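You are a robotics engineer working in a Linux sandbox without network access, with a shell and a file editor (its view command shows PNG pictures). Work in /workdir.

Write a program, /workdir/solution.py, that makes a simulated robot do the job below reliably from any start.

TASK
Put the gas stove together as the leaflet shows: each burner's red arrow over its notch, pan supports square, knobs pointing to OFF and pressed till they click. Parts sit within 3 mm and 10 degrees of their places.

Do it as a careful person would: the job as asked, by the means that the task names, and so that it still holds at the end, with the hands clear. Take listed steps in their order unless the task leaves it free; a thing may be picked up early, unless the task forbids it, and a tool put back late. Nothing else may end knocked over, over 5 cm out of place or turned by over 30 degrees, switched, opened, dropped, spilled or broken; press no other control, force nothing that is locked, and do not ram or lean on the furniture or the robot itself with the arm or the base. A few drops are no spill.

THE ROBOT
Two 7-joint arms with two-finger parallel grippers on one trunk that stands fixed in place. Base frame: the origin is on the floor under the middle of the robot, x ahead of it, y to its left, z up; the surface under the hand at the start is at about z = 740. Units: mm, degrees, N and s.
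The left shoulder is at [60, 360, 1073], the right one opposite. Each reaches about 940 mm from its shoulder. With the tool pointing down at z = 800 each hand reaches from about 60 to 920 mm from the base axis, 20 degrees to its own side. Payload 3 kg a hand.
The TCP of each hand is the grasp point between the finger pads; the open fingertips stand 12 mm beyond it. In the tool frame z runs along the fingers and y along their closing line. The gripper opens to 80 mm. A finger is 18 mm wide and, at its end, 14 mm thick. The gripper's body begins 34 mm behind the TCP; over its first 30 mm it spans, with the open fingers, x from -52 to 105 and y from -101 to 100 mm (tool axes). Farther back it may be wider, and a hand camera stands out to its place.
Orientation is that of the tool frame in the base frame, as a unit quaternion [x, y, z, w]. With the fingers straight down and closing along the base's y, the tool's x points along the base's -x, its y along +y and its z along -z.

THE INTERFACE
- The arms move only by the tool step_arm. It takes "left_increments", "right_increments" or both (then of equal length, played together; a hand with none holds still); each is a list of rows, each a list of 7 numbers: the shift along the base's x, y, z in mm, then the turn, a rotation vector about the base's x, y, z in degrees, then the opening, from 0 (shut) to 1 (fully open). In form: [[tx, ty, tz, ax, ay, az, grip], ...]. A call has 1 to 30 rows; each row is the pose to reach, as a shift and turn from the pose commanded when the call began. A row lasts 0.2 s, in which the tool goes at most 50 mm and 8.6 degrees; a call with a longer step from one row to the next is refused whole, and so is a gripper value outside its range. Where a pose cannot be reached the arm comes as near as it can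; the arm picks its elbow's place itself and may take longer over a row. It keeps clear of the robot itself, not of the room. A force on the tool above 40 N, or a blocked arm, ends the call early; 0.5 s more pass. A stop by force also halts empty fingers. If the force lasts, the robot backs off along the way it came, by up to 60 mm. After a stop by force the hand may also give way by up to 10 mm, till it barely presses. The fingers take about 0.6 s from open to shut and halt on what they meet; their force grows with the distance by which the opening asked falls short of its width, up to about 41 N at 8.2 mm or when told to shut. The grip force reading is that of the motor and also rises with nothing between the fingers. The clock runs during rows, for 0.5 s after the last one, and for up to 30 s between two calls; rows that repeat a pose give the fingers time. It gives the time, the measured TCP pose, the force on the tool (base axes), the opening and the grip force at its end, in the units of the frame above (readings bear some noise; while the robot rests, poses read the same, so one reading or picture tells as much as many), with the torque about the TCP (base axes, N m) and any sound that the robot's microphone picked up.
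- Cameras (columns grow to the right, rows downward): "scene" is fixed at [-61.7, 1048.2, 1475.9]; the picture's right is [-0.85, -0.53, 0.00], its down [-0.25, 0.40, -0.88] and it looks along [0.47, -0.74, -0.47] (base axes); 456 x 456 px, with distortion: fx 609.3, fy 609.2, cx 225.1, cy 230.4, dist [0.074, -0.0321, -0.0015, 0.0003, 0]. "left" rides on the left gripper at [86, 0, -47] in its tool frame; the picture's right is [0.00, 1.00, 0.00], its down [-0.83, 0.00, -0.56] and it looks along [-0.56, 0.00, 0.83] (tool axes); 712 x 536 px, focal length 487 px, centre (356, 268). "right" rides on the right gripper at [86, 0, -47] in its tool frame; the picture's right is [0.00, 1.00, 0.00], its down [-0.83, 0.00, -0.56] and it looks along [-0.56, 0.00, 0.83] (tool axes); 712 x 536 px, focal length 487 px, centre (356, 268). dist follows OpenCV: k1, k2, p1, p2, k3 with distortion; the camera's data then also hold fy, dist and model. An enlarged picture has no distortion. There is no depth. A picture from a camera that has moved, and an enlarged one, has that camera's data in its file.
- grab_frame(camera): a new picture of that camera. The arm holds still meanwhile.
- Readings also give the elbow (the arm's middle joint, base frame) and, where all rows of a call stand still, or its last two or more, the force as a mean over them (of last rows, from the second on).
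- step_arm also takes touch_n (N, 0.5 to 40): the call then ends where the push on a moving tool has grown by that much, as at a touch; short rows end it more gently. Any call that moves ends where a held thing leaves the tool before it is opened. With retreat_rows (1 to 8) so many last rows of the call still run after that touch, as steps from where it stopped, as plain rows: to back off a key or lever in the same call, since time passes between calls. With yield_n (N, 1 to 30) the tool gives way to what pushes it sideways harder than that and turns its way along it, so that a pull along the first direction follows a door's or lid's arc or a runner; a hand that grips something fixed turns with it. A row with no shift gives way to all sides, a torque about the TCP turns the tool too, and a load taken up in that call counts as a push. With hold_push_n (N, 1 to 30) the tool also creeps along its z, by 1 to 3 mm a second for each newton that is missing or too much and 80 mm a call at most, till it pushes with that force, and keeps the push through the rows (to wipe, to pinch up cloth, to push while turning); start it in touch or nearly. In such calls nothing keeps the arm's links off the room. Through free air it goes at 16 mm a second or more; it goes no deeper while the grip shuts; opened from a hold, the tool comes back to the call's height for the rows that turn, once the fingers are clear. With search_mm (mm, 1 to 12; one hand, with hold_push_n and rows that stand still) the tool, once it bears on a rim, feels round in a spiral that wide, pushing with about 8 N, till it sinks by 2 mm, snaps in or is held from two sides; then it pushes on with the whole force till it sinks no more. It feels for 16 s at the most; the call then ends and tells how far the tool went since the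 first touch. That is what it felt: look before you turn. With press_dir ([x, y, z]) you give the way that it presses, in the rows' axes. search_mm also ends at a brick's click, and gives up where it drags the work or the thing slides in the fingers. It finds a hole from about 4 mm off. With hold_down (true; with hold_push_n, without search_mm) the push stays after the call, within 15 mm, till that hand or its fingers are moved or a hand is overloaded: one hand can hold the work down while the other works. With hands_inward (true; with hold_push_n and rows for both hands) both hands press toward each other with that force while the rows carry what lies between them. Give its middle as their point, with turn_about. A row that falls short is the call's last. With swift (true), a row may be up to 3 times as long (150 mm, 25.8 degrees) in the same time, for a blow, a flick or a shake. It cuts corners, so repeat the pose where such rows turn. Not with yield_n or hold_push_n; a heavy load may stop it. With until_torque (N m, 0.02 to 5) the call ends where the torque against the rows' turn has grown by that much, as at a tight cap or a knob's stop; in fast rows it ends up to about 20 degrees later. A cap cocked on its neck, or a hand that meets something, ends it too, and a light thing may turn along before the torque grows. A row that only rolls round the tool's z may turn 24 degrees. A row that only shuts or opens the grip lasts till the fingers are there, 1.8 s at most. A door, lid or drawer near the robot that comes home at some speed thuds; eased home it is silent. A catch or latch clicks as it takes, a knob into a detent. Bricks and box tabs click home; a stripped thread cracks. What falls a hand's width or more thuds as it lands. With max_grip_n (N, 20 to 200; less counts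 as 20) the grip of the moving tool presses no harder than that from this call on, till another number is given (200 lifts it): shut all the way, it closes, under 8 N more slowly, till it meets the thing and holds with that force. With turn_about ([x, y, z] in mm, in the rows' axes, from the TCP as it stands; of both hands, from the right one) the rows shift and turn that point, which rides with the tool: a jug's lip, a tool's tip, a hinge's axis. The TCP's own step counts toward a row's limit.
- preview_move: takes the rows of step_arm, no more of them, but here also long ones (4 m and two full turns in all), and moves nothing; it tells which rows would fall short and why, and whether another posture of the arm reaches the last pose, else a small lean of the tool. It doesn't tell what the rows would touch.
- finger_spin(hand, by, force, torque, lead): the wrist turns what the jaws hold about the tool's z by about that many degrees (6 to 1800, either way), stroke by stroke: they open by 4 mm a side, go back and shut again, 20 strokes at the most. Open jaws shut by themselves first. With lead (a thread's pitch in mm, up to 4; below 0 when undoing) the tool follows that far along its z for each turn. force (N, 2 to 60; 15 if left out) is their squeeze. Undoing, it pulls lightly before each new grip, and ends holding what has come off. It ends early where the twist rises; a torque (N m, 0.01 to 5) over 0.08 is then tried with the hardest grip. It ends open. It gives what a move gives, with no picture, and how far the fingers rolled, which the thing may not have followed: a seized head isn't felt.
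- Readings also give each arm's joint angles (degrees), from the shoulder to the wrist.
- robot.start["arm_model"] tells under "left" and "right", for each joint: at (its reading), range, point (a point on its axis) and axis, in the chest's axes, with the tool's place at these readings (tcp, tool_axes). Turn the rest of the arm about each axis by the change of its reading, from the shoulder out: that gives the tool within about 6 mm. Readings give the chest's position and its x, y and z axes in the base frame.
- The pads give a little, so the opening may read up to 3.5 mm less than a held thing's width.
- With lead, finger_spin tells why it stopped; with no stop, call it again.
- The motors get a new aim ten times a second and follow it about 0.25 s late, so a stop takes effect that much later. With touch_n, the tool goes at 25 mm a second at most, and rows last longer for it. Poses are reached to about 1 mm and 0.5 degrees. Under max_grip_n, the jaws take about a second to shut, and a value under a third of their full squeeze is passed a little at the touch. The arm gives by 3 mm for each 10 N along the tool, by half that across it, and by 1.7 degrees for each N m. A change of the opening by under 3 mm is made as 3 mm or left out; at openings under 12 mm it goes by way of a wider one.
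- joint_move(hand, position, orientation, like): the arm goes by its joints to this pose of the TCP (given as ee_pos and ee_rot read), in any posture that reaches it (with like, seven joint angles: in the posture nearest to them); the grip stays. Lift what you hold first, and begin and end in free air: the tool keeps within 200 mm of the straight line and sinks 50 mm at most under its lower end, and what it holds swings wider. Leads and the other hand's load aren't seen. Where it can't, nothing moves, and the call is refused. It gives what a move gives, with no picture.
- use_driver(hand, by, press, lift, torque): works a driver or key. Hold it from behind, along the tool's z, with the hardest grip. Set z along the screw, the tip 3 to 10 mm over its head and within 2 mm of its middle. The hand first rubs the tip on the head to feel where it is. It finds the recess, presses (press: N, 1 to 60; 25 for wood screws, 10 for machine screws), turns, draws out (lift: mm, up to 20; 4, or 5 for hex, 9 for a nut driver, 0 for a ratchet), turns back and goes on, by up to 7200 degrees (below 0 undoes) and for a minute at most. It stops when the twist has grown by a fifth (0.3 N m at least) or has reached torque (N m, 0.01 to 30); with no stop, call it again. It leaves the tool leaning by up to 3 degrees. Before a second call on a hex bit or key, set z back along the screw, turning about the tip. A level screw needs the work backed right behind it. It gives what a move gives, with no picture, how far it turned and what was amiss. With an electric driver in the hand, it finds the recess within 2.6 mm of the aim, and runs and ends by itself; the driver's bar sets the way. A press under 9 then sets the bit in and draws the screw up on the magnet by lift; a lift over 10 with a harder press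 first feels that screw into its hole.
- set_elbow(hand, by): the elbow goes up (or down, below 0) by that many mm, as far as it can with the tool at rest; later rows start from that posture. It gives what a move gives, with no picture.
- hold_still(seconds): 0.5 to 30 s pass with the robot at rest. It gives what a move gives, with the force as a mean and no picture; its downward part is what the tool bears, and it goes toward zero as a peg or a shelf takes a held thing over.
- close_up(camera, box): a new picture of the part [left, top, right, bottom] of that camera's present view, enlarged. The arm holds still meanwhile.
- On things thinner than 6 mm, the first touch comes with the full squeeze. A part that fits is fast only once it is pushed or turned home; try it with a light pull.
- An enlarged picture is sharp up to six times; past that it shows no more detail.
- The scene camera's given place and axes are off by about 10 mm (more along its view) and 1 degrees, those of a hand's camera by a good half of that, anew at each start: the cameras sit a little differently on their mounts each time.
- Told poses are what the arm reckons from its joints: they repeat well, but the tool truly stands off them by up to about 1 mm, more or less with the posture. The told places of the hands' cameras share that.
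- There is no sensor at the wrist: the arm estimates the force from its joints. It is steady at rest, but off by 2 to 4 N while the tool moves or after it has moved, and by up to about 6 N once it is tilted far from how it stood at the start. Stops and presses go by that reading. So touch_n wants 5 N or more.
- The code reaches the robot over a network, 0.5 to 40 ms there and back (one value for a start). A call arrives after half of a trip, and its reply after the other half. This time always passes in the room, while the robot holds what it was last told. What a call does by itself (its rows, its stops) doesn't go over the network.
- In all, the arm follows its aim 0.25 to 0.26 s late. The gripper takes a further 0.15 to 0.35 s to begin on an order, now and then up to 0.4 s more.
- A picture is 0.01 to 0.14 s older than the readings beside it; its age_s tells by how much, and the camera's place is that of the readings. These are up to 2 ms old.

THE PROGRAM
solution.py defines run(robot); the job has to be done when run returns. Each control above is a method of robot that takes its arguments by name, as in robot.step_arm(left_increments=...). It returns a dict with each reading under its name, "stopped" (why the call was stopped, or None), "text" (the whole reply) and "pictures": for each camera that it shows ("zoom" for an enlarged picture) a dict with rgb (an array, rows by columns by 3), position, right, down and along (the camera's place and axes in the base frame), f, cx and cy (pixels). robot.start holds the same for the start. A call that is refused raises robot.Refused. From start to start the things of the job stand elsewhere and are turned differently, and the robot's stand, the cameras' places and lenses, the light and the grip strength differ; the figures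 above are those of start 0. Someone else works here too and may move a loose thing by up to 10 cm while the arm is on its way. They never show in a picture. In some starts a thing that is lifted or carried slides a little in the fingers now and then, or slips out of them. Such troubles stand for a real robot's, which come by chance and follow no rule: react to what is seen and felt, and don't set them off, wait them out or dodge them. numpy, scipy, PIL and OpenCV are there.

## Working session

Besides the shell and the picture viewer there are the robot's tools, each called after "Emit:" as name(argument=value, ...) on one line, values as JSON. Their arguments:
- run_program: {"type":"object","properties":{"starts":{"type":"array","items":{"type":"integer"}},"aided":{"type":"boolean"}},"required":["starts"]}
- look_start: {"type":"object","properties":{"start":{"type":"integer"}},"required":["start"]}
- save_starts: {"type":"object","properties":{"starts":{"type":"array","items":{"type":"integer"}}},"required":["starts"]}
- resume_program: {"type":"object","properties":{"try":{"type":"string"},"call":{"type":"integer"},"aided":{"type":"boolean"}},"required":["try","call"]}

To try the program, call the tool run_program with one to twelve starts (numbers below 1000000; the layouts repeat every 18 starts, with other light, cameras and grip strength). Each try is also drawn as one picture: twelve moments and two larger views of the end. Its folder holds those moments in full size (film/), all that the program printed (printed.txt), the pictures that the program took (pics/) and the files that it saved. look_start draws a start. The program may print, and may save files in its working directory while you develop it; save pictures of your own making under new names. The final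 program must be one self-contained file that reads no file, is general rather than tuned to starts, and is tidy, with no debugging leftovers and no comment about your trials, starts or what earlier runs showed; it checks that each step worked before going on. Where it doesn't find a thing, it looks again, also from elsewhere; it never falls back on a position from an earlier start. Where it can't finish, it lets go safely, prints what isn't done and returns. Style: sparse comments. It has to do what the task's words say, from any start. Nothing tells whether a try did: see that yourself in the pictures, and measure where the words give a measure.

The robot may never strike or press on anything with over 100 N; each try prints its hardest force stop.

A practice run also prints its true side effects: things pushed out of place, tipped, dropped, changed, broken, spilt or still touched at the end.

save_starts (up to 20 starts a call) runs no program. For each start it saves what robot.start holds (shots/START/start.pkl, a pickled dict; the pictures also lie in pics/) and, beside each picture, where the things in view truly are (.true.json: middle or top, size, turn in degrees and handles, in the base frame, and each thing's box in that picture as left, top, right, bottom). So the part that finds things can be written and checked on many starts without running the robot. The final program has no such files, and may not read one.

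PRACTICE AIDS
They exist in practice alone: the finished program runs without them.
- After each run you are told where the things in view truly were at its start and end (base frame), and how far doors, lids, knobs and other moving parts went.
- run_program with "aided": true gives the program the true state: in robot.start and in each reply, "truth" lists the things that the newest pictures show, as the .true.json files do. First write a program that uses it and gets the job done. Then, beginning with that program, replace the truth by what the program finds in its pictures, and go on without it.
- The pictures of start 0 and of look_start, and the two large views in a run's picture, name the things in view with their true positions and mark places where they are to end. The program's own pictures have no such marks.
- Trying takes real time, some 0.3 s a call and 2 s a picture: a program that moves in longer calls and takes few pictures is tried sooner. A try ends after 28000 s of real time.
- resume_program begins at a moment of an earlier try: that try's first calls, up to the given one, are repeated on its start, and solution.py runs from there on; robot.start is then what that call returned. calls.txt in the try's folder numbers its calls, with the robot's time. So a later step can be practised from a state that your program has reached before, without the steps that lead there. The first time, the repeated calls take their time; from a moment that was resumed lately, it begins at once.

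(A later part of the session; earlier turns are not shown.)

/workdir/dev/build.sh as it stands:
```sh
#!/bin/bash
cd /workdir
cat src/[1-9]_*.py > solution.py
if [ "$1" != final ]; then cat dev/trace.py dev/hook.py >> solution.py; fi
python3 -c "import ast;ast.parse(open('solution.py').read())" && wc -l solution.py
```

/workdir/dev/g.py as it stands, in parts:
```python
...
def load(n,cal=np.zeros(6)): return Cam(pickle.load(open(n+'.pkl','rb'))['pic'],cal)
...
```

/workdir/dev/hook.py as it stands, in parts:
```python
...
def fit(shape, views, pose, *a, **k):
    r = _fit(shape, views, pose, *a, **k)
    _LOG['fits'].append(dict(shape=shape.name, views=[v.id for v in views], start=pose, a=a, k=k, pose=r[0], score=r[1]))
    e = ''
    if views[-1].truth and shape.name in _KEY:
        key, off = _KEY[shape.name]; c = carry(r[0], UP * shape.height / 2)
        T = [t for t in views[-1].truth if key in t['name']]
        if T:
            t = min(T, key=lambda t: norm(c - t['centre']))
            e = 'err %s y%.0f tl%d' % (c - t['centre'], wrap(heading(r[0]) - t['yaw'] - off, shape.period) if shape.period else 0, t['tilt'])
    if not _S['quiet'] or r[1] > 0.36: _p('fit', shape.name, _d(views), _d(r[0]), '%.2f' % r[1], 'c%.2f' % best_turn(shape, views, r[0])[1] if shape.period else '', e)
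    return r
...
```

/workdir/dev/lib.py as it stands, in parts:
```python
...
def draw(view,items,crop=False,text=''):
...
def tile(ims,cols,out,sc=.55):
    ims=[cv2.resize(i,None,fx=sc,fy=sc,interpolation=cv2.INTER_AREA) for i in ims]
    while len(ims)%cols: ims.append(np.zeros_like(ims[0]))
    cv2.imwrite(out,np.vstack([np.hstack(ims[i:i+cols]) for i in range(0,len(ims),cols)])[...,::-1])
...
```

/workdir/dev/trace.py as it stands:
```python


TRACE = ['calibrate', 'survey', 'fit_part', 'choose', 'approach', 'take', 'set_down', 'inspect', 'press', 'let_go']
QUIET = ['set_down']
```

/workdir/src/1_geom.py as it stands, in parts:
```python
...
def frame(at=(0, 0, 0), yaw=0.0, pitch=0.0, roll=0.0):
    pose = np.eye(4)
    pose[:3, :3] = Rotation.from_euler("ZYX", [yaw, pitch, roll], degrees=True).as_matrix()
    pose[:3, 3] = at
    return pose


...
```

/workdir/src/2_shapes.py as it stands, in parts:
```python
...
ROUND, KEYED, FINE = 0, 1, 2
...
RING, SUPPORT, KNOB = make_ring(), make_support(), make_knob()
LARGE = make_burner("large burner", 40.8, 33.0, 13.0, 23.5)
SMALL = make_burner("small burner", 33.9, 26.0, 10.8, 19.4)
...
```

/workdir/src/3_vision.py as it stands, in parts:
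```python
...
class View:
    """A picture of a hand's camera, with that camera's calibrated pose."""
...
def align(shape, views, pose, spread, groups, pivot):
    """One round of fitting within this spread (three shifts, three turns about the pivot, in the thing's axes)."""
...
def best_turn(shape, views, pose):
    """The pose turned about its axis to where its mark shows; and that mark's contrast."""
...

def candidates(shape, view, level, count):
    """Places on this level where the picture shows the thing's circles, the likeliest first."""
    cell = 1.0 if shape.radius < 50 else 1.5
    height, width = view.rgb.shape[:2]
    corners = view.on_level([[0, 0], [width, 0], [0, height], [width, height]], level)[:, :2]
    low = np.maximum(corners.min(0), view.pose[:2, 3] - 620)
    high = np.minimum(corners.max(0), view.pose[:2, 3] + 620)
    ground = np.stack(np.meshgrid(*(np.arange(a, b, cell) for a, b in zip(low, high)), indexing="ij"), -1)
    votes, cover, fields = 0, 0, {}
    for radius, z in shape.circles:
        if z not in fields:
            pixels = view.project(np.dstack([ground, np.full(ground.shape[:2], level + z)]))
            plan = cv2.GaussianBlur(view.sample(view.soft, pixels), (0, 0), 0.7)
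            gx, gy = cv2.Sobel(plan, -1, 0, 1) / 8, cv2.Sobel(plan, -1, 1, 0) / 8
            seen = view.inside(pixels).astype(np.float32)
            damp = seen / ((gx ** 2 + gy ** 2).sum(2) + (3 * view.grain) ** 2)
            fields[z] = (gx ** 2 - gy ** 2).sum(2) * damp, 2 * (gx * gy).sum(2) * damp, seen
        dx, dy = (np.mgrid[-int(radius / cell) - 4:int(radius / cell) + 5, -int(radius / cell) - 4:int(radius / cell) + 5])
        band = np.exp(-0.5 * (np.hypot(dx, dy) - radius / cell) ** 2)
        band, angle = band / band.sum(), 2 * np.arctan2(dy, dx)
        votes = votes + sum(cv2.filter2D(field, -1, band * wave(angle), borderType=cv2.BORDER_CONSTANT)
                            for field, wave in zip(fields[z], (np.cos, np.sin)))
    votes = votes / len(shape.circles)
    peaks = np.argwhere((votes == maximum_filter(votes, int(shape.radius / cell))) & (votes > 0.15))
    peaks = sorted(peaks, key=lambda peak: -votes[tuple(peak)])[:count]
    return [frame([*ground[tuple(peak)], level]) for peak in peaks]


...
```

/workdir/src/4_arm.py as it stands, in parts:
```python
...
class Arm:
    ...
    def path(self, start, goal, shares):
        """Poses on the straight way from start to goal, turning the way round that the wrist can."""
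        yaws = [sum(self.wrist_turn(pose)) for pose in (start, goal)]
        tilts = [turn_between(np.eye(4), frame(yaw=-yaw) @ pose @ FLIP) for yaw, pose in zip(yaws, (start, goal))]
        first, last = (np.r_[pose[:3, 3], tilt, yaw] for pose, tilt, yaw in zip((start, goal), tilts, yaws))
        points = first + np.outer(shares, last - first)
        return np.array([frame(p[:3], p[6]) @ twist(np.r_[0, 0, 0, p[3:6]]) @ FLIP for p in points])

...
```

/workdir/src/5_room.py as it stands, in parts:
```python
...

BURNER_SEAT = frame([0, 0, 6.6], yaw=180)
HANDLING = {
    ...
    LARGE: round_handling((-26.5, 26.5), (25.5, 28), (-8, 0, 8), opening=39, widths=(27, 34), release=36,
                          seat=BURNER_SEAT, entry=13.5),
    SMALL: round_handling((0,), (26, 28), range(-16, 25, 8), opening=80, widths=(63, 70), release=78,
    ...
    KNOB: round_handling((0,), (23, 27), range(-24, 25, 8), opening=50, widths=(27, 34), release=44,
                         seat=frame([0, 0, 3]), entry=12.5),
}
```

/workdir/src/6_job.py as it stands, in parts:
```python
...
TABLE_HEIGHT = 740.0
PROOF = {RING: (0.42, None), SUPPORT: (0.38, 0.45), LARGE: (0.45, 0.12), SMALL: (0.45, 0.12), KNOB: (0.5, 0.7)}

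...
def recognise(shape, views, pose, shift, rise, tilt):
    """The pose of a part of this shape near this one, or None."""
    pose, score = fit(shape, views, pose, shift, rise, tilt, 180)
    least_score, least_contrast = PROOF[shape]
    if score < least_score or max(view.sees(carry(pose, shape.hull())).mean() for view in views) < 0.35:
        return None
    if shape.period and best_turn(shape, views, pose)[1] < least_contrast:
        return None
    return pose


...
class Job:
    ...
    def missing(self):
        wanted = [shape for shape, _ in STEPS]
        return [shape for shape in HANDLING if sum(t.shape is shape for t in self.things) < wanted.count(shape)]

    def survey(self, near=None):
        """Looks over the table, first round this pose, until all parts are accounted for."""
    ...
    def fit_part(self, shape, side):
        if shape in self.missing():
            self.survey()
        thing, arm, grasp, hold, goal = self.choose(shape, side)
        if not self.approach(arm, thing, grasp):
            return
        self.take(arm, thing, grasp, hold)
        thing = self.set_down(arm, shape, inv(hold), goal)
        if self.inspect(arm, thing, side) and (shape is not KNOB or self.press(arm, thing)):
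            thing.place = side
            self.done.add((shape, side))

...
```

Emit:
run_program(starts=[1], aided=true)

```text
start 1: the program ran to its end; ended at 602 s after 428 calls; force stops 1, the hardest at 46 N; side effects: none; picture: runs/010_start1/film.png
truly, at the start (base frame, mm): burner drip ring middle [525.0, 309.0, 746.0], turned -37.0 degrees; large brass burner middle [422.0, 55.0, 754.0], turned -11.0 degrees; pan support middle [782.0, 279.0, 765.0], turned 140.0 degrees; burner drip ring middle [508.0, -593.0, 746.0], turned 124.0 degrees; small brass burner middle [415.0, -329.0, 754.0], turned 65.0 degrees; pan support middle [777.0, -509.0, 765.0], turned -146.0 degrees; gas knob middle [399.0, -224.0, 752.0], turned 22.0 degrees; gas knob middle [439.0, -64.0, 752.0], turned -32.0 degrees; gas stove middle [652.0, -100.0, 784.0], turned -90.0 degrees
truly, at the end (base frame, mm): burner drip ring middle [674.0, 27.0, 814.0], turned -67.0 degrees; large brass burner middle [672.0, 29.0, 830.0], turned -89.0 degrees; pan support middle [677.0, 27.0, 836.0], turned 138.0 degrees; burner drip ring middle [673.0, -229.0, 814.0], turned 126.0 degrees; small brass burner middle [673.0, -228.0, 830.0], turned -90.0 degrees; pan support middle [677.0, -85.0, 841.0], turned 167.0 degrees; gas knob middle [399.0, -224.0, 752.0], turned 22.0 degrees; gas knob middle [439.0, -64.0, 752.0], turned -32.0 degrees
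.4 27.8 828.9 y0.1 l0.5] 0.78 c0.30 err [ 0.6 -0.1  0.4] y0 tl0
 321 237    feel short 0.7 lat [ 0.3 -0.2] F [1.1, -1.8, -0.1]  q [33, 31, -2, 111, -12, 27, 41]
 324 239   inspect left pan support[673.1 27.6 810.8 y-0.0 l0.0] 1
 330 245    fit pan support (V242 V245) [673.4 27.1 810.2 y0.1 l0.0] 0.51 c0.17 err [ 0.4  0.1 -0.3] y0 tl0
 330 245   inspect -> False
 330 245  fit_part pan support 1
 330 245   survey
 341 252    fit pan support (V252) [777.3 -509.8 738.9 y33.9 l0.0] 0.85 c0.81 err [ 0.3 -0.8 -0.6] y-0 tl0
 344 255    fit pan support (V255) [777.0 -509.3 738.4 y34.1 l0.0] 0.82 c0.80 err [-0.1 -0.3 -1.1] y0 tl0
 374 275    fit pan support (V275) [776.9 -508.9 738.2 y34.2 l0.1] 0.77 c0.81 err [-0.1  0.1 -1.3] y0 tl0
 388 285   choose pan support 1
 388 286   choose -> (pan support[777.4 -510.0 738.4 y34.1 l0.0] right <-45.0 0.0 48.0 y0 p-12 r0> <-45.0 0.0 48.0 y0 p-12 r0> [672.8 27.3 809.8 y-0.2 l0.0])
 388 286   approach right pan support[777.4 -510.0 738.4 y34.1 l0.0] <-45.0 0.0 48.0 y0 p-12 r0>
 398 291    fit pan support (V291) [776.9 -508.5 738.6 y34.2 l0.2] 0.81 c1.04 err [-0.1  0.4 -0.9] y0 tl0
 400 294    fit pan support (V294) [776.9 -508.8 738.9 y34.3 l0.2] 0.73 c0.88 err [-0.1  0.1 -0.6] y0 tl0
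 400 294   approach -> True
 400 294   take right pan support[776.9 -508.8 738.9 y34.3 l0.2] <-45.0 0.0 48.0 y0 p-12 r0> <-45.0 0.0 48.0 y0 p-12 r0>
 404 296    feel short 0.1 lat [-0.3 -0.2] F [1.0, -1.2, 0.2]  q [6, 51, -25, 93, 46, 40, -79]
 405 297    shut 4.2 39.3
 407 298   set_down right pan support <-34.0 0.0 56.3 y0 p12 r0> [672.8 27.3 809.8 y-0.2 l0.0]
 413 300    STOP stopped in row 22 (right hand): the force on the tool passed its limit at 46 N (the readings are from after the stop); the commanded pose is now the measured one
pan support: the right arm stopped in row 22 (right hand): the force on the tool passed its limit at 46 N (the readings are from after the stop); the commanded pose is now the measured one
 413 300  let_go
 417 302  fit_part pan support 1
 417 302   survey
 472 341   choose pan support 1
pan support: no way to bring a pan support to its place
 472 341  let_go
 475 343  fit_part pan support 1
 475 343   survey
 535 383   choose pan support 1
pan support: no way to bring a pan support to its place
 535 383  let_go
 538 385  fit_part pan support 1
 538 385   survey
 597 425   choose pan support 1
pan support: no way to bring a pan support to its place
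 597 425  let_go
gave up on a pan support
 602 428  END real 457s
```

```bash
cd /workdir && sed -n '/fit_part drip ring 1/,/inspect -> False/p' runs/010_start1/printed.txt | grep -v "choose \|approach ->\| take " | cut -c1-150
```

```text
 100  70  fit_part drip ring 1
 100  71   approach left drip ring[525.4 309.1 739.3 y-0.2 l0.0] <37.8 65.4 16.2 y-30 p0 r0>
 106  75    fit drip ring (V75) [525.2 308.9 740.0 y-0.2 l0.0] 0.81  err [ 0.2 -0.1  0. ] y0 tl0
 108  78    fit drip ring (V78) [525.4 308.9 740.0 y-0.2 l0.0] 0.89  err [ 0.4 -0.1  0. ] y0 tl0
 112  80    feel short 0.8 lat [ 0.1 -0.2] F [0.7, -0.2, 0.8]  q [0, 29, -2, 134, 2, 16, -33]
 113  81    shut 5.5 38.9
 116  82   set_down left drip ring <-0.0 -57.1 58.4 y-25 p-17 r-31> [673.1 27.6 807.6 y-0.0 l0.0]
 122  87    fit drip ring (V87) [668.1 29.7 839.7 y-3.7 l1.0] 0.77  err [ 0.1 -0.2 -0.3] y0 tl1
 124  90    fit drip ring (V90) [673.2 27.1 835.2 y0.2 l0.3] 0.77  err [ 0.2 -0.9  0.2] y0 tl0
 132  96    feel short -0.4 lat [-0.  -0.2] F [1.0, 0.2, 0.2]  q [0, 52, 19, 81, 22, 59, -26]
 137  99   inspect left drip ring[673.1 27.6 807.6 y-0.0 l0.0] 1
 143 105    fit drip ring (V102 V105) [672.9 27.8 808.1 y-0.0 l0.1] 0.77  err [-0.1 -0.2  0.1] y0 tl0
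 143 105   inspect -> True
 143 105  fit_part drip ring -1
 143 106   approach right drip ring[507.3 -594.0 738.5 y-0.2 l0.0] <-19.5 -72.9 16.2 y-15 p0 r0>
 151 111    fit drip ring (V111) [507.6 -593.1 739.0 y-0.2 l0.1] 0.83  err [-0.4 -0.1 -1. ] y0 tl0
 154 114    fit drip ring (V114) [507.5 -592.9 739.2 y-0.2 l0.1] 0.89  err [-0.5  0.1 -0.8] y0 tl0
 158 117    feel short 0.4 lat [-0.6 -0.1] F [0.0, -1.4, 0.2]  q [-23, 32, -10, 129, 16, 20, -32]
 160 118    shut 6.8 38.9
 162 119   set_down right drip ring <-0.0 57.1 58.4 y-12 p9 r34> [672.1 -228.8 807.0 y-0.2 l0.0]
 169 124    fit drip ring (V124) [667.3 -226.7 838.5 y3.4 l1.3] 0.76  err [ 0.2  0.2 -1.5] y0 tl1
 172 127    fit drip ring (V127) [672.0 -229.4 834.0 y0.2 l0.5] 0.77  err [-0.   0.7 -1. ] y0 tl0
 176 130    feel short -0.5 lat [-0.   0.2] F [0.6, -1.7, -0.9]  q [-18, 30, 19, 120, 50, 31, -27]
 181 133   inspect right drip ring[672.1 -228.8 807.0 y-0.2 l0.0] -1
 188 139    fit drip ring (V136 V139) [671.4 -229.3 806.7 y-0.2 l0.1] 0.69  err [-0.6 -0.3 -1.3] y0 tl0
 188 139   inspect -> True
 188 139  fit_part large burner 1
 188 140   approach left large burner[422.0 54.7 739.9 y-100.8 l0.0] <22.9 13.2 25.5 y120 p0 r0>
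 197 145    fit large burner (V145) [422.1 55.1 740.2 y-100.8 l0.1] 0.89 c0.43 err [0.2 0.1 0.2] y0 tl0
 200 148    fit large burner (V148) [422.6 55.2 740.4 y-100.8 l0.1] 0.91 c0.46 err [0.6 0.2 0.4] y0 tl0
 204 150    feel short 0.5 lat [-0.3 -0.4] F [1.1, 0.4, 0.6]  q [25, 28, 13, 135, -20, 18, 75]
 205 151    shut 30.6 39.5
 207 152   set_down left large burner <0.0 26.5 25.5 y120 p0 r0> [673.1 27.6 814.2 y180.0 l0.0]
 214 157    fit large burner (V157) [671.9 25.7 839.3 y179.7 l0.1] 0.86 c0.46 err [-0.  -0.3  0.3] y-0 tl0
 216 160    fit large burner (V160) [673.3 27.9 836.3 y179.7 l0.1] 0.87 c0.46 err [ 0.3 -0.1  0.3] y-0 tl0
 223 165    feel short 3.0 lat [0.3 0.1] F [0.4, -0.9, 4.2]  q [9, 43, 25, 94, -23, 48, -16]
 226 167    feel short 2.9 lat [-0.3  0. ] F [-0.3, -0.4, 4.1]  q [10, 43, 24, 94, -23, 48, -13]
 230 169   inspect left large burner[673.1 27.6 814.2 y180.0 l0.0] 1
 235 175    fit large burner (V172 V175) [672.9 27.9 816.3 y-176.5 l0.2] 0.89 c0.45 err [-0.  -0.1  0.3] y-0 tl0
 235 175   inspect -> True
 235 175  fit_part small burner -1
 235 176    preview right hand would fall short: row 7, 8 (row 7: joint 7 at its end (1 is at the shoulder); short by 7.0 mm and 30.0 degrees; another
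 235 177    preview right hand would fall short: row 10, 11 (row 10: joint 7 at its end (1 is at the shoulder); short by 4.0 mm and 20.0 degrees; anot
 235 178   approach right small burner[414.0 -328.9 738.8 y-25.6 l0.0] <0.0 0.0 26.0 y170 p-8 r0>
 249 184    fit small burner (V184) [414.3 -328.7 739.6 y-25.6 l0.0] 0.89 c0.32 err [-0.7  0.3 -0.4] y-1 tl0
 251 187    fit small burner (V187) [414.7 -328.4 739.7 y-25.7 l0.1] 0.85 c0.30 err [-0.3  0.6 -0.3] y-1 tl0
 255 189    feel short -0.4 lat [-0.1 -0.9] F [0.5, -1.7, 0.2]  q [17, 17, -8, 156, 31, 16, -165]
 257 190    shut 66.6 38.7
 258 191   set_down right small burner <3.6 -0.0 25.7 y170 p-8 r1> [672.1 -228.8 813.6 y179.8 l0.0]
 270 197    fit small burner (V197) [672.8 -229.4 839.7 y-179.7 l1.0] 0.84 c0.40 err [-0.4 -0.3 -0.3] y0 tl0
 275 202    fit small burner (V202) [672.3 -229.0 835.4 y-180.0 l0.2] 0.85 c0.40 err [-0.7 -1.   0.4] y0 tl1
 281 206    feel short 2.4 lat [ 0.5 -0. ] F [-0.1, -0.5, 3.6]  q [43, 35, -31, 114, 27, 32, 6]
 284 208   inspect right small burner[672.1 -228.8 813.6 y179.8 l0.0] -1
 290 214    fit small burner (V211 V214) [672.2 -228.8 815.3 y-179.8 l0.5] 0.84 c0.44 err [-0.7 -0.8 -0.7] y0 tl0
 290 214   inspect -> True
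 290 214  fit_part pan support 1
 290 215   approach left pan support[781.6 278.7 739.3 y-40.5 l0.0] <-45.0 0.0 48.0 y0 p-12 r0>
 298 220    fit pan support (V220) [782.0 278.4 739.5 y-40.5 l0.1] 0.78 c0.98 err [-0.  -0.6  0. ] y-0 tl0
 301 223    fit pan support (V223) [781.6 278.9 740.2 y-40.5 l0.1] 0.72 c0.69 err [-0.3 -0.1  0.7] y-0 tl0
 307 227    feel short -0.3 lat [-0.1 -0.6] F [0.4, -0.2, 0.3]  q [-6, 45, 11, 100, 0, 26, -40]
 308 228    shut 4.2 39.2
 310 229   set_down left pan support <-34.0 0.0 56.3 y0 p12 r0> [673.1 27.6 810.8 y-0.0 l0.0]
 317 234    fit pan support (V234) [672.4 27.8 828.9 y0.1 l0.5] 0.78 c0.30 err [ 0.6 -0.1  0.4] y0 tl0
 321 237    feel short 0.7 lat [ 0.3 -0.2] F [1.1, -1.8, -0.1]  q [33, 31, -2, 111, -12, 27, 41]
 324 239   inspect left pan support[673.1 27.6 810.8 y-0.0 l0.0] 1
 330 245    fit pan support (V242 V245) [673.4 27.1 810.2 y0.1 l0.0] 0.51 c0.17 err [ 0.4  0.1 -0.3] y0 tl0
 330 245   inspect -> False
```

```bash
cd /workdir && cat >> dev/lib.py <<'E'

SH={s.name:s for s in (RING,SUPPORT,LARGE,SMALL,KNOB)}
class Log:
    def __init__(s,run):
        s.dir=glob.glob('/workdir/runs/%03d_*'%run)[0]; s.d=pickle.load(open(s.dir+'/log.pkl','rb'))
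        fs=[f for f in sorted(glob.glob(s.dir+'/pics/*.png'),key=lambda f:int(os.path.basename(f).split('_')[0])) if not os.path.basename(f).startswith('000') and ('left' in f or 'right' in f)]
        s.v={v['id']:(v,f) for v,f in zip(s.d['views'],fs)}; s.fits=s.d['fits']
    def view(s,i):
        v,f=s.v[i]; w=View(dict(v['pic'],rgb=cv2.imread(f)[...,::-1]),v['mount'],v['tool'],v['opening']); w.id=i; w.truth=v['truth']; return w
    def show(s,ids,out='/workdir/dev/a.png',cols=3,sc=.7,least=.4):
        ims=[]
        for i in ids:
            it=[(SH[f['shape']],f['pose']) for f in s.fits if i in f['views'] and f['shape'] in SH and f['score']>least]
            ims.append(draw(s.view(i),it,text=str(i)))
        tile(ims,min(cols,len(ims)),out,sc)
E
cat > dev/v.py <<'E'
from lib import *
a=[x for x in sys.argv[2:] if not x.startswith('-')]; o={x[1]:float(x[2:]) for x in sys.argv[2:] if x.startswith('-')}
Log(int(sys.argv[1])).show([int(x) for x in a],cols=int(o.get('c',3)),sc=o.get('s',.7),least=o.get('l',.4))
E
cd dev && python3 v.py 10 242 245 234 87 197 160
```

```text
(no output)
```

View /workdir/dev/a.png

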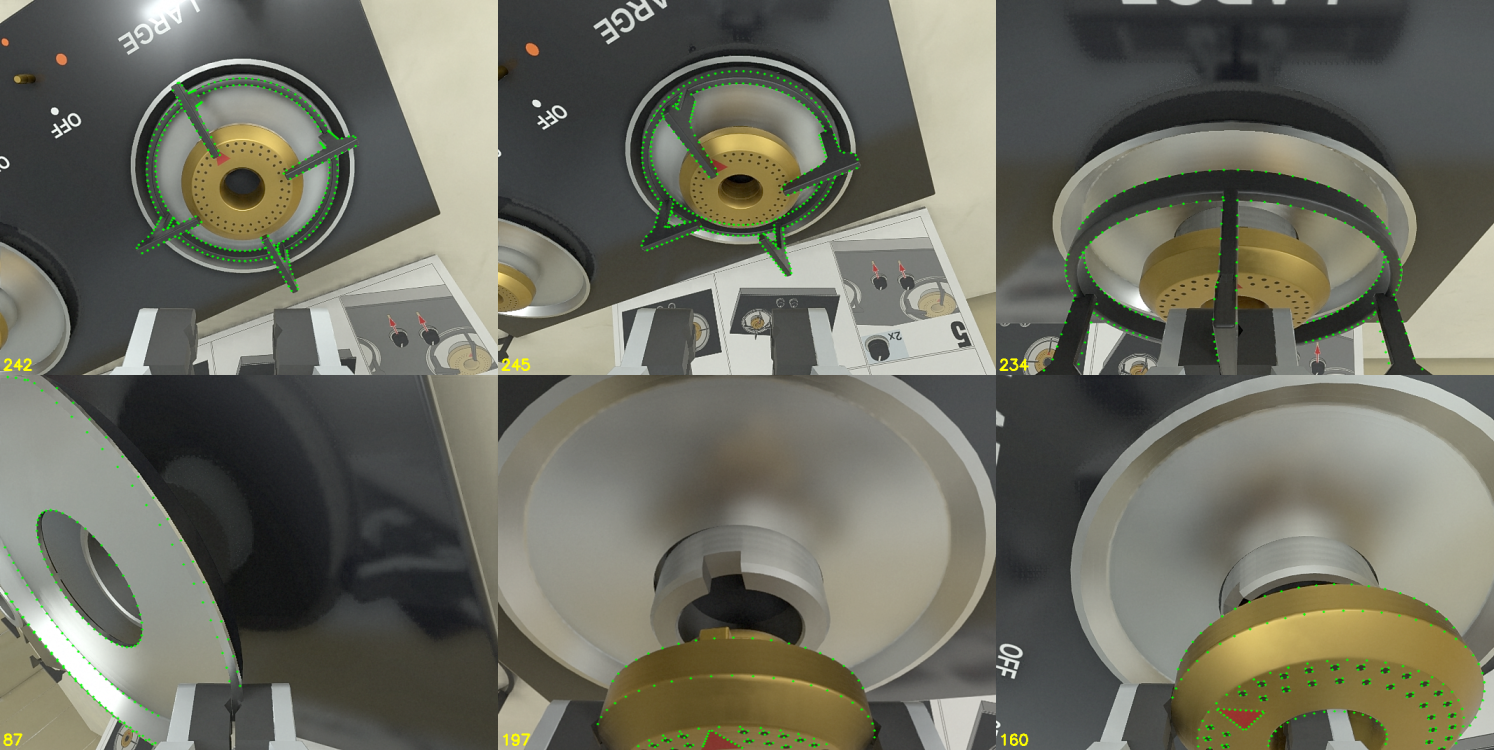

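```bash
cd /workdir && cat > dev/ed.py <<'E'
def sub(p,*pairs):
    p='/workdir/'+p; s=open(p).read()
    for a,b in zip(pairs[::2],pairs[1::2]):
        assert a in s,(p,a); s=s.replace(a,b)
    open(p,'w').write(s)
E
cd dev && python3 - <<'E'
from ed import sub
sub('src/5_room.py','frame([0, 0, 6.6], yaw=180)','frame([0, 0, 8], yaw=180)','entry=13.5','entry=12')
sub('src/3_vision.py','def candidates(','''def mark_strength(shape, views, pose):
    """How clearly the prongs, the arrow or the stripe show."""
    if shape is SUPPORT:
        return align(shape, views, pose, np.full(6, 0.01), [KEYED], np.zeros(3))[1]
    return best_turn(shape, views, pose)[1] if shape.period else 1.0


def candidates(''')
sub('src/6_job.py','RING: (0.42, None), SUPPORT: (0.38, 0.45)','RING: (0.45, 0), SUPPORT: (0.38, 0.36)',
'''    if shape.period and best_turn(shape, views, pose)[1] < least_contrast:
        return None
    return pose''','''    return pose if mark_strength(shape, views, pose) > least_mark else None''','least_contrast','least_mark',
'''            self.survey()
        thing, arm''','''            self.survey()
        if shape in self.missing():
            raise SystemError("lost")
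        thing, arm''')
sub('dev/hook.py',"best_turn(shape, views, r[0])[1]","mark_strength(shape, views, r[0])")
E
./build.sh
cat > s.sh <<'E'
#!/bin/bash
# short view of a run's log
for n in "$@"; do d=$(ls -d /workdir/runs/$(printf %03d $n)_*); echo "== $d"; grep -E "STOP|WRIST|REFUSED|heard|False|^[a-zA-Z]|END|Error|let_go|preview" $d/printed.txt | cut -c1-190 | head -${N:-25}; done
E
chmod +x s.sh
```

```text
1132 solution.py
```

Emit:
run_program(starts=[1,2,3,4], aided=true)

```text
start 1: the program ran to its end; ended at 480 s after 358 calls; force stops 0; side effects: none; picture: runs/011_start1/film.png
truly, at the start (base frame, mm): burner drip ring middle [525.0, 309.0, 746.0], turned -37.0 degrees; large brass burner middle [422.0, 55.0, 754.0], turned -11.0 degrees; pan support middle [782.0, 279.0, 765.0], turned 140.0 degrees; burner drip ring middle [508.0, -593.0, 746.0], turned 124.0 degrees; small brass burner middle [415.0, -329.0, 754.0], turned 65.0 degrees; pan support middle [777.0, -509.0, 765.0], turned -146.0 degrees; gas knob middle [399.0, -224.0, 752.0], turned 22.0 degrees; gas knob middle [439.0, -64.0, 752.0], turned -32.0 degrees; gas stove middle [652.0, -100.0, 784.0], turned -90.0 degrees
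truly, at the end (base frame, mm): burner drip ring middle [673.0, 28.0, 814.0], turned -39.0 degrees; large brass burner middle [674.0, 27.0, 830.0], turned -90.0 degrees; pan support middle [672.0, 27.0, 836.0], turned 180.0 degrees; burner drip ring middle [673.0, -228.0, 814.0], turned 125.0 degrees; small brass burner middle [673.0, -228.0, 830.0], turned -90.0 degrees; pan support middle [673.0, -228.0, 836.0], turned -180.0 degrees; gas knob middle [545.0, -133.0, 822.0], turned -88.0 degrees; gas knob middle [545.0, -67.0, 822.0], turned -88.0 degrees
y-60 p0 r0>
 378 276    feel short -0.3 lat [0.  0.3] F [-0.2, 0.0, 1.0]  q [32, 36, 15, 120, -20, 26, 59]
 379 277    shut 30.4 38.4
 380 278   set_down left knob <0.0 0.0 23.0 y-60 p0 r0> [545.1 -67.1 811.0 y-0.1 l0.0]
 387 283    fit knob (V283) [545.4 -66.8 836.2 y-1.2 l0.9] 0.80 c0.69 err [0.5 0.3 0.3] y-2 tl0
 392 286    feel short 0.3 lat [ 0.  -0.2] F [0.4, 0.0, 1.1]  q [19, 39, 25, 104, -24, 43, -2]
 395 288   inspect left knob[545.1 -67.1 811.0 y-0.1 l0.0] 1
 400 294    fit knob (V291 V294) [545.1 -67.6 811.6 y1.6 l0.4] 0.77 c1.38 err [ 0.2 -0.5  0.6] y-0 tl0
 400 294   inspect -> True
 400 294   press left knob[545.1 -67.6 811.6 y1.6 l0.4]
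 402 295    shut 0.0 30.5
 407 298    feel short 3.7 lat [-0.2 -0.3] F [0.3, 0.3, 2.1] touch q [20, 36, 23, 104, -20, 43, 8]
 414 307    ['heard: snap'] [-5.9, 6.6, 21.3] [-0.7, -0.8, 0.4]
 417 309   press -> True
 417 309  fit_part knob -1
 417 309   choose knob -1
 417 310   choose -> (knob[398.5 -224.8 739.1 y113.3 l0.0] left <0.0 0.0 23.0 y-90 p-8 r0> <0.0 0.0 23.0 y-90 p-8 r0> [544.9 -133.1 811.0 y-0.1 l0.0])
 417 310   approach left knob[398.5 -224.8 739.1 y113.3 l0.0] <0.0 0.0 23.0 y-90 p-8 r0>
 423 314    fit knob (V314) [399.4 -224.3 739.5 y111.1 l0.0] 0.67 c1.34 err [ 0.4 -0.3 -0.4] y-1 tl0
 425 317    fit knob (V317) [399.2 -224.5 739.8 y110.2 l0.1] 0.76 c1.08 err [ 0.2 -0.5 -0.2] y-2 tl0
 425 317   approach -> True
 425 317   take left knob[399.2 -224.5 739.8 y110.2 l0.1] <0.0 0.0 23.0 y-90 p-8 r0> <0.0 0.0 23.0 y-90 p-8 r0>
 429 319    feel short 0.5 lat [0.5 0.1] F [-1.2, -1.0, 0.6]  q [55, 48, 7, 95, -21, 38, 96]
 431 320    shut 30.2 38.9
 432 321   set_down left knob <3.2 0.0 22.8 y-90 p0 r-8> [544.9 -133.1 811.0 y-0.1 l0.0]
 442 326    fit knob (V326) [544.6 -132.3 836.2 y-1.5 l1.8] 0.80 c0.56 err [-0.3  0.1  0.3] y-2 tl0
 445 330    fit knob (V330) [544.6 -133.4 831.3 y0.2 l0.2] 0.79 c0.61 err [-0.5  0.6  0.3] y-3 tl2
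 450 333    feel short 1.1 lat [-0.   0.3] F [0.8, -2.9, 1.8]  q [17, 46, 32, 96, -28, 41, -29]
 453 335   inspect left knob[544.9 -133.1 811.0 y-0.1 l0.0] -1
 459 341    fit knob (V338 V341) [544.8 -133.0 811.2 y1.9 l1.1] 0.72 c1.43 err [ 0.  -0.1  0.3] y-0 tl0
 459 341   inspect -> True
 459 341   press left knob[544.8 -133.0 811.2 y1.9 l1.1]
 460 342    shut 0.0 30.0
 465 345    feel short 4.2 lat [-0.  -0.3] F [0.5, 1.1, 0.8] touch q [25, 44, 24, 92, -22, 49, 13]
 473 355    ['heard: snap'] [-4.1, 9.2, 22.0] [0.0, -1.1, 0.2]
 475 357   press -> True
 480 358  END real 477s

start 2: the program ran to its end; ended at 485 s after 381 calls; force stops 0; side effects: none; picture: runs/011_start2/film.png
truly, at the start (base frame, mm): burner drip ring middle [506.0, 205.0, 746.0], turned -89.0 degrees; large brass burner middle [449.0, -61.0, 754.0], turned -162.0 degrees; pan support middle [772.0, 219.0, 765.0], turned -21.0 degrees; burner drip ring middle [628.0, -639.0, 746.0], turned -87.0 degrees; small brass burner middle [479.0, -381.0, 754.0], turned -126.0 degrees; pan support middle [921.0, -599.0, 765.0], turned -91.0 degrees; gas knob middle [460.0, -257.0, 752.0], turned -104.0 degrees; gas knob middle [636.0, -510.0, 752.0], turned -36.0 degrees; gas stove middle [702.0, -200.0, 784.0], turned -90.0 degrees
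truly, at the end (base frame, mm): burner drip ring middle [723.0, -72.0, 814.0], turned -44.0 degrees; large brass burner middle [724.0, -72.0, 830.0], turned -90.0 degrees; pan support middle [723.0, -72.0, 836.0], turned 0.0 degrees; burner drip ring middle [723.0, -328.0, 814.0], turned -87.0 degrees; small brass burner middle [724.0, -328.0, 830.0], turned -90.0 degrees; pan support middle [723.0, -328.0, 836.0], turned 0.0 degrees; gas knob middle [595.0, -167.0, 822.0], turned -92.0 degrees; gas knob middle [595.0, -233.0, 822.0], turned -91.0 degrees
y40 p8 r0>
 384 296    feel short -0.3 lat [-0.1  0.4] F [0.3, 1.3, 1.1]  q [10, 22, 3, 146, -10, 20, -5]
 385 297    shut 30.8 44.4
 387 298   set_down right knob <-3.2 0.0 22.8 y40 p-6 r-5> [594.3 -167.4 809.7 y-0.0 l0.0]
 392 303    fit knob (V303) [593.2 -167.1 834.1 y0.0 l2.0] 0.78 c0.16 err [-0.4 -0.2 -1.8] y2 tl0
 398 309    fit knob (V309) [595.2 -167.0 830.5 y-0.1 l0.5] 0.76 c0.15 err [ 0.1 -0.  -1.5] y2 tl2
 403 312    feel short 0.0 lat [0.2 0.2] F [0.5, 0.2, 0.3]  q [13, 27, 8, 118, -11, 42, -11]
 406 314   inspect right knob[594.3 -167.4 809.7 y-0.0 l0.0] 1
 412 320    fit knob (V317 V320) [594.1 -167.5 810.5 y-1.8 l0.5] 0.81 c1.24 err [-1.  -0.6 -0.5] y0 tl0
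 412 320   inspect -> True
 412 320   press right knob[594.1 -167.5 810.5 y-1.8 l0.5]
 414 321    shut 0.0 34.0
 419 324    feel short 4.0 lat [ 0.9 -0. ] F [-0.4, 0.3, 1.7] touch q [14, 24, 6, 123, -4, 34, 8]
 425 333    ['heard: snap'] [-0.8, -1.5, 1.0] [-5.0, -3.3, 22.3]
 428 335   press -> True
 428 335  fit_part knob -1
 428 335   choose knob -1
 428 336   choose -> (knob[635.1 -510.3 738.4 y53.0 l0.0] right <0.0 0.0 23.0 y20 p-8 r0> <0.0 0.0 23.0 y20 p-8 r0> [594.3 -233.4 809.7 y-0.0 l0.0])
 428 336   approach right knob[635.1 -510.3 738.4 y53.0 l0.0] <0.0 0.0 23.0 y20 p-8 r0>
 436 342    fit knob (V342) [635.0 -509.8 738.2 y54.3 l0.0] 0.72 c1.16 err [-1.   0.2 -1.7] y0 tl0
 438 345    fit knob (V345) [635.1 -510.0 738.4 y55.2 l0.0] 0.77 c1.13 err [-0.9 -0.  -1.6] y1 tl0
 438 345   approach -> True
 438 345   take right knob[635.1 -510.0 738.4 y55.2 l0.0] <0.0 0.0 23.0 y20 p-8 r0> <0.0 0.0 23.0 y20 p-8 r0>
 442 347    feel short 0.6 lat [-0.   0.4] F [-0.9, -1.2, 0.9]  q [-24, 38, 8, 115, 7, 28, -98]
 444 348    shut 30.2 43.5
 445 349   set_down right knob <3.2 -0.0 22.8 y20 p8 r3> [594.3 -233.4 809.7 y-0.0 l0.0]
 452 354    fit knob (V354) [594.6 -232.8 833.5 y-0.3 l0.8] 0.75 c0.06 err [-0.3  0.  -1.4] y1 tl1
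 458 358    feel short 0.6 lat [0.1 0.1] F [0.5, 1.6, 0.4]  q [10, 22, 3, 133, -2, 18, -6]
 461 360   inspect right knob[594.3 -233.4 809.7 y-0.0 l0.0] -1
 468 366    fit knob (V363 V366) [594.3 -233.5 810.4 y-0.8 l0.4] 0.80 c1.26 err [-0.8 -0.6 -0.5] y0 tl0
 468 366   inspect -> True
 468 366   press right knob[594.3 -233.5 810.4 y-0.8 l0.4]
 469 367    shut 0.0 32.2
 474 370    feel short 4.1 lat [-0.5  0. ] F [-0.2, 0.4, 2.2] touch q [11, 21, 2, 128, -2, 31, 0]
 480 378    ['heard: snap'] [0.2, -1.5, 0.9] [-7.0, -1.7, 23.2]
 482 380   press -> True
 485 381  END real 485s

start 3: the program ran to its end; ended at 484 s after 418 calls; force stops 0; side effects: none; picture: runs/011_start3/film.png
truly, at the start (base frame, mm): burner drip ring middle [572.0, 285.0, 746.0], turned 123.0 degrees; large brass burner middle [497.0, 61.0, 754.0], turned -161.0 degrees; pan support middle [864.0, 332.0, 765.0], turned 76.0 degrees; burner drip ring middle [590.0, -600.0, 746.0], turned 89.0 degrees; small brass burner middle [467.0, -257.0, 754.0], turned 167.0 degrees; pan support middle [845.0, -483.0, 765.0], turned -133.0 degrees; gas knob middle [550.0, -133.0, 752.0], turned 173.0 degrees; gas knob middle [559.0, -225.0, 752.0], turned -8.0 degrees; gas stove middle [752.0, -100.0, 784.0], turned -90.0 degrees
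truly, at the end (base frame, mm): burner drip ring middle [772.0, 27.0, 814.0], turned 123.0 degrees; large brass burner middle [773.0, 27.0, 830.0], turned -90.0 degrees; pan support middle [773.0, 28.0, 836.0], turned 90.0 degrees; burner drip ring middle [773.0, -227.0, 814.0], turned 90.0 degrees; small brass burner middle [773.0, -228.0, 830.0], turned -90.0 degrees; pan support middle [772.0, -228.0, 836.0], turned -90.0 degrees; gas knob middle [645.0, -67.0, 822.0], turned -94.0 degrees; gas knob middle [645.0, -133.0, 822.0], turned -89.0 degrees
se axes)
 413 362    preview left hand would fall short: row 8, 9, 10, 11 (row 8: the arm would meet the other arm; short by 12.0 mm and 8.0 degrees; no clear posture reaches the last pose from here; it does with the tool turned by [11.0, -10.0, 3.0] degrees about the base axes)
 413 363    preview left hand would fall short: row 8, 9, 10, 11 (row 8: the arm would meet the other arm; short by 7.0 mm and 4.0 degrees; no clear posture reaches the last pose from here; it does with the tool turned by [12.0, -8.0, 3.0] degrees about the base axes)
 413 364    preview left hand would fall short: row 9, 10, 11 (row 9: the arm would meet the other arm; short by 12.0 mm and 8.0 degrees; no clear posture reaches the last pose from here; it does with the tool turned by [-2.0, -14.0, 6.0] degrees about the base axes)
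knob: no way to bring a knob to its place
 413 364  let_go
 416 366  fit_part knob -1
 416 366   choose knob -1
 416 367   choose -> (knob[559.6 -225.5 739.7 y83.1 l0.0] left <0.0 0.0 23.0 y-90 p-16 r0> <0.0 0.0 23.0 y-90 p-16 r0> [645.2 -133.1 811.5 y0.2 l0.0])
 416 367   approach left knob[559.6 -225.5 739.7 y83.1 l0.0] <0.0 0.0 23.0 y-90 p-16 r0>
 426 372    fit knob (V372) [560.0 -225.1 740.1 y80.8 l0.0] 0.65 c1.31 err [ 1.  -0.1  0.1] y-1 tl0
 429 375    fit knob (V375) [559.8 -225.3 740.3 y81.1 l0.0] 0.74 c1.28 err [ 0.8 -0.3  0.3] y-1 tl0
 429 375   approach -> True
 429 375   take left knob[559.8 -225.3 740.3 y81.1 l0.0] <0.0 0.0 23.0 y-90 p-16 r0> <0.0 0.0 23.0 y-90 p-16 r0>
 432 377    feel short 0.1 lat [0.4 0. ] F [-1.1, -0.5, 1.9]  q [40, 61, 15, 74, -38, 39, 65]
 434 378    shut 30.2 35.2
 436 379   set_down left knob <6.3 0.0 22.1 y-90 p0 r-16> [645.2 -133.1 811.5 y0.2 l0.0]
 444 384    fit knob (V384) [645.0 -133.0 836.6 y-1.3 l2.6] 0.73 c0.41 err [0.2 0.5 1.6] y-2 tl1
 448 389    fit knob (V389) [645.0 -132.9 831.2 y1.0 l0.4] 0.73 c0.29 err [-0.1  0.   1.3] y-2 tl3
 453 392    feel short 1.5 lat [0.1 0.1] F [-1.3, -0.7, 1.8]  q [8, 62, 43, 78, -37, 46, -35]
 456 394   inspect left knob[645.2 -133.1 811.5 y0.2 l0.0] -1
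 461 400    fit knob (V397 V400) [644.8 -133.1 812.3 y1.7 l1.2] 0.66 c1.40 err [ 0.1 -0.2  1.3] y-0 tl0
 461 400   inspect -> True
 461 400   press left knob[644.8 -133.1 812.3 y1.7 l1.2]
 463 401    shut 0.0 26.6
 468 404    feel short 3.8 lat [ 0.8 -0.2] F [-1.3, -1.9, 0.7] touch q [21, 61, 32, 64, -31, 63, 8]
 476 415    ['heard: snap'] [-6.9, 5.2, 20.3] [-0.4, -1.0, -0.8]
 479 417   press -> True
 484 418  END real 526s

start 4: the program ran to its end; ended at 598 s after 452 calls; force stops 0; side effects: none; picture: runs/011_start4/film.png
truly, at the start (base frame, mm): burner drip ring middle [586.0, 213.0, 746.0], turned 167.0 degrees; large brass burner middle [470.0, -25.0, 754.0], turned -125.0 degrees; pan support middle [795.0, 161.0, 765.0], turned 13.0 degrees; burner drip ring middle [501.0, -648.0, 746.0], turned -14.0 degrees; small brass burner middle [497.0, -411.0, 754.0], turned -9.0 degrees; pan support middle [727.0, -666.0, 765.0], turned 90.0 degrees; gas knob middle [468.0, -148.0, 752.0], turned 42.0 degrees; gas knob middle [499.0, -330.0, 752.0], turned -133.0 degrees; gas stove middle [702.0, -200.0, 784.0], turned -90.0 degrees
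truly, at the end (base frame, mm): burner drip ring middle [723.0, -72.0, 814.0], turned 167.0 degrees; large brass burner middle [724.0, -72.0, 830.0], turned -90.0 degrees; pan support middle [723.0, -71.0, 836.0], turned 0.0 degrees; burner drip ring middle [723.0, -328.0, 814.0], turned -14.0 degrees; small brass burner middle [724.0, -328.0, 830.0], turned -90.0 degrees; pan support middle [723.0, -328.0, 836.0], turned 90.0 degrees; gas knob middle [595.0, -167.0, 822.0], turned -89.0 degrees; gas knob middle [605.0, -233.0, 829.0], turned -91.0 degrees; gas stove middle [702.0, -200.0, 784.0], turned -90.0 degrees
0.2 l0.2] 0.73 c1.22 err [0.2 0.9 1.3] y-1 tl2
 471 353    feel short 1.3 lat [0.2 0.3] F [0.6, 0.8, 5.6]  q [26, 56, 27, 74, -27, 55, -66]
 474 355   inspect left knob[594.8 -167.2 810.9 y-0.0 l0.0] 1
 481 361    fit knob (V358 V361) [594.4 -167.0 811.9 y-0.0 l1.1] 0.70 c1.32 err [-0.4  0.   0.9] y-1 tl0
 481 361   inspect -> True
 481 361   press left knob[594.4 -167.0 811.9 y-0.0 l1.1]
 483 362    shut 0.0 27.9
 488 365    feel short 3.6 lat [-0.2 -0.7] F [0.8, 0.3, 2.2] touch q [34, 53, 14, 72, -14, 57, 6]
 497 377    ['heard: snap'] [-7.1, 5.9, 24.8] [1.6, -1.4, 0.8]
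 500 379   press -> True
 500 379  fit_part knob -1
 500 379   choose knob -1
 500 380   choose -> (knob[499.4 -330.4 739.7 y-42.9 l0.0] left <0.0 0.0 23.0 y20 p-24 r0> <0.0 0.0 23.0 y20 p-24 r0> [594.8 -233.2 810.9 y-0.0 l0.0])
 500 380   approach left knob[499.4 -330.4 739.7 y-42.9 l0.0] <0.0 0.0 23.0 y20 p-24 r0>
 504 384    fit knob (V384) [499.8 -330.8 739.5 y-42.3 l0.0] 0.66 c1.43 err [ 0.8 -0.8 -0.5] y1 tl0
 507 387    fit knob (V387) [499.8 -330.5 739.8 y-40.8 l0.0] 0.81 c0.97 err [ 0.8 -0.5 -0.1] y2 tl0
 507 387   approach -> True
 507 387   take left knob[499.8 -330.5 739.8 y-40.8 l0.0] <0.0 0.0 23.0 y20 p-24 r0> <0.0 0.0 23.0 y20 p-24 r0>
 511 389    feel short -0.4 lat [0.4 0.1] F [0.9, 2.5, 1.6]  q [60, 68, -2, 62, -23, 34, 57]
 512 390    shut 30.5 36.3
 514 391   set_down left knob <9.4 0.0 21.0 y22 p22 r9> [594.8 -233.2 810.9 y-0.0 l0.0]
 520 396    fit knob (V396) [590.6 -233.8 836.8 y-0.1 l1.4] 0.71 c0.23 err [-3.1 -0.8  0.8] y2 tl0
 524 401    fit knob (V401) [594.8 -232.9 831.6 y0.1 l0.5] 0.67 c0.22 err [-3.  -0.9  0.7] y2 tl1
 528 404    feel short 13.4 lat [-0.2 -0.5] F [1.1, 3.0, 1.7] touch q [60, 60, -13, 63, -17, 50, 85]
 531 406   inspect left knob[594.8 -233.2 810.9 y-0.0 l0.0] -1
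 538 412    fit knob (V409 V412) [602.0 -228.7 810.4 y-2.8 l1.7] 0.25 c0.30 err [-2.7  4.3 -6.5] y-2 tl40
 538 412   inspect -> False
 538 412  fit_part knob -1
 538 412   survey
 598 452  Traceback (most recent call last):
  File "solution.py", line 1129, in run
    try: _run(_Spy(robot))
         ~~~~^^^^^^^^^^^^^
  File "solution.py", line 1029, in run
    job.work()
    ~~~~~~~~^^
  File "solution.py", line 1016, in work
    self.fit_part(*step)
    ~~~~~~~~~~~~~^^^^^^^
  File "solution.py", line 1065, in g
    try: r = f(self, *a, **k)
             ~^^^^^^^^^^^^^^^
  File "solution.py", line 992, in fit_part
    raise SystemError("lost")
SystemError: lost

 598 452  END real 554s
```

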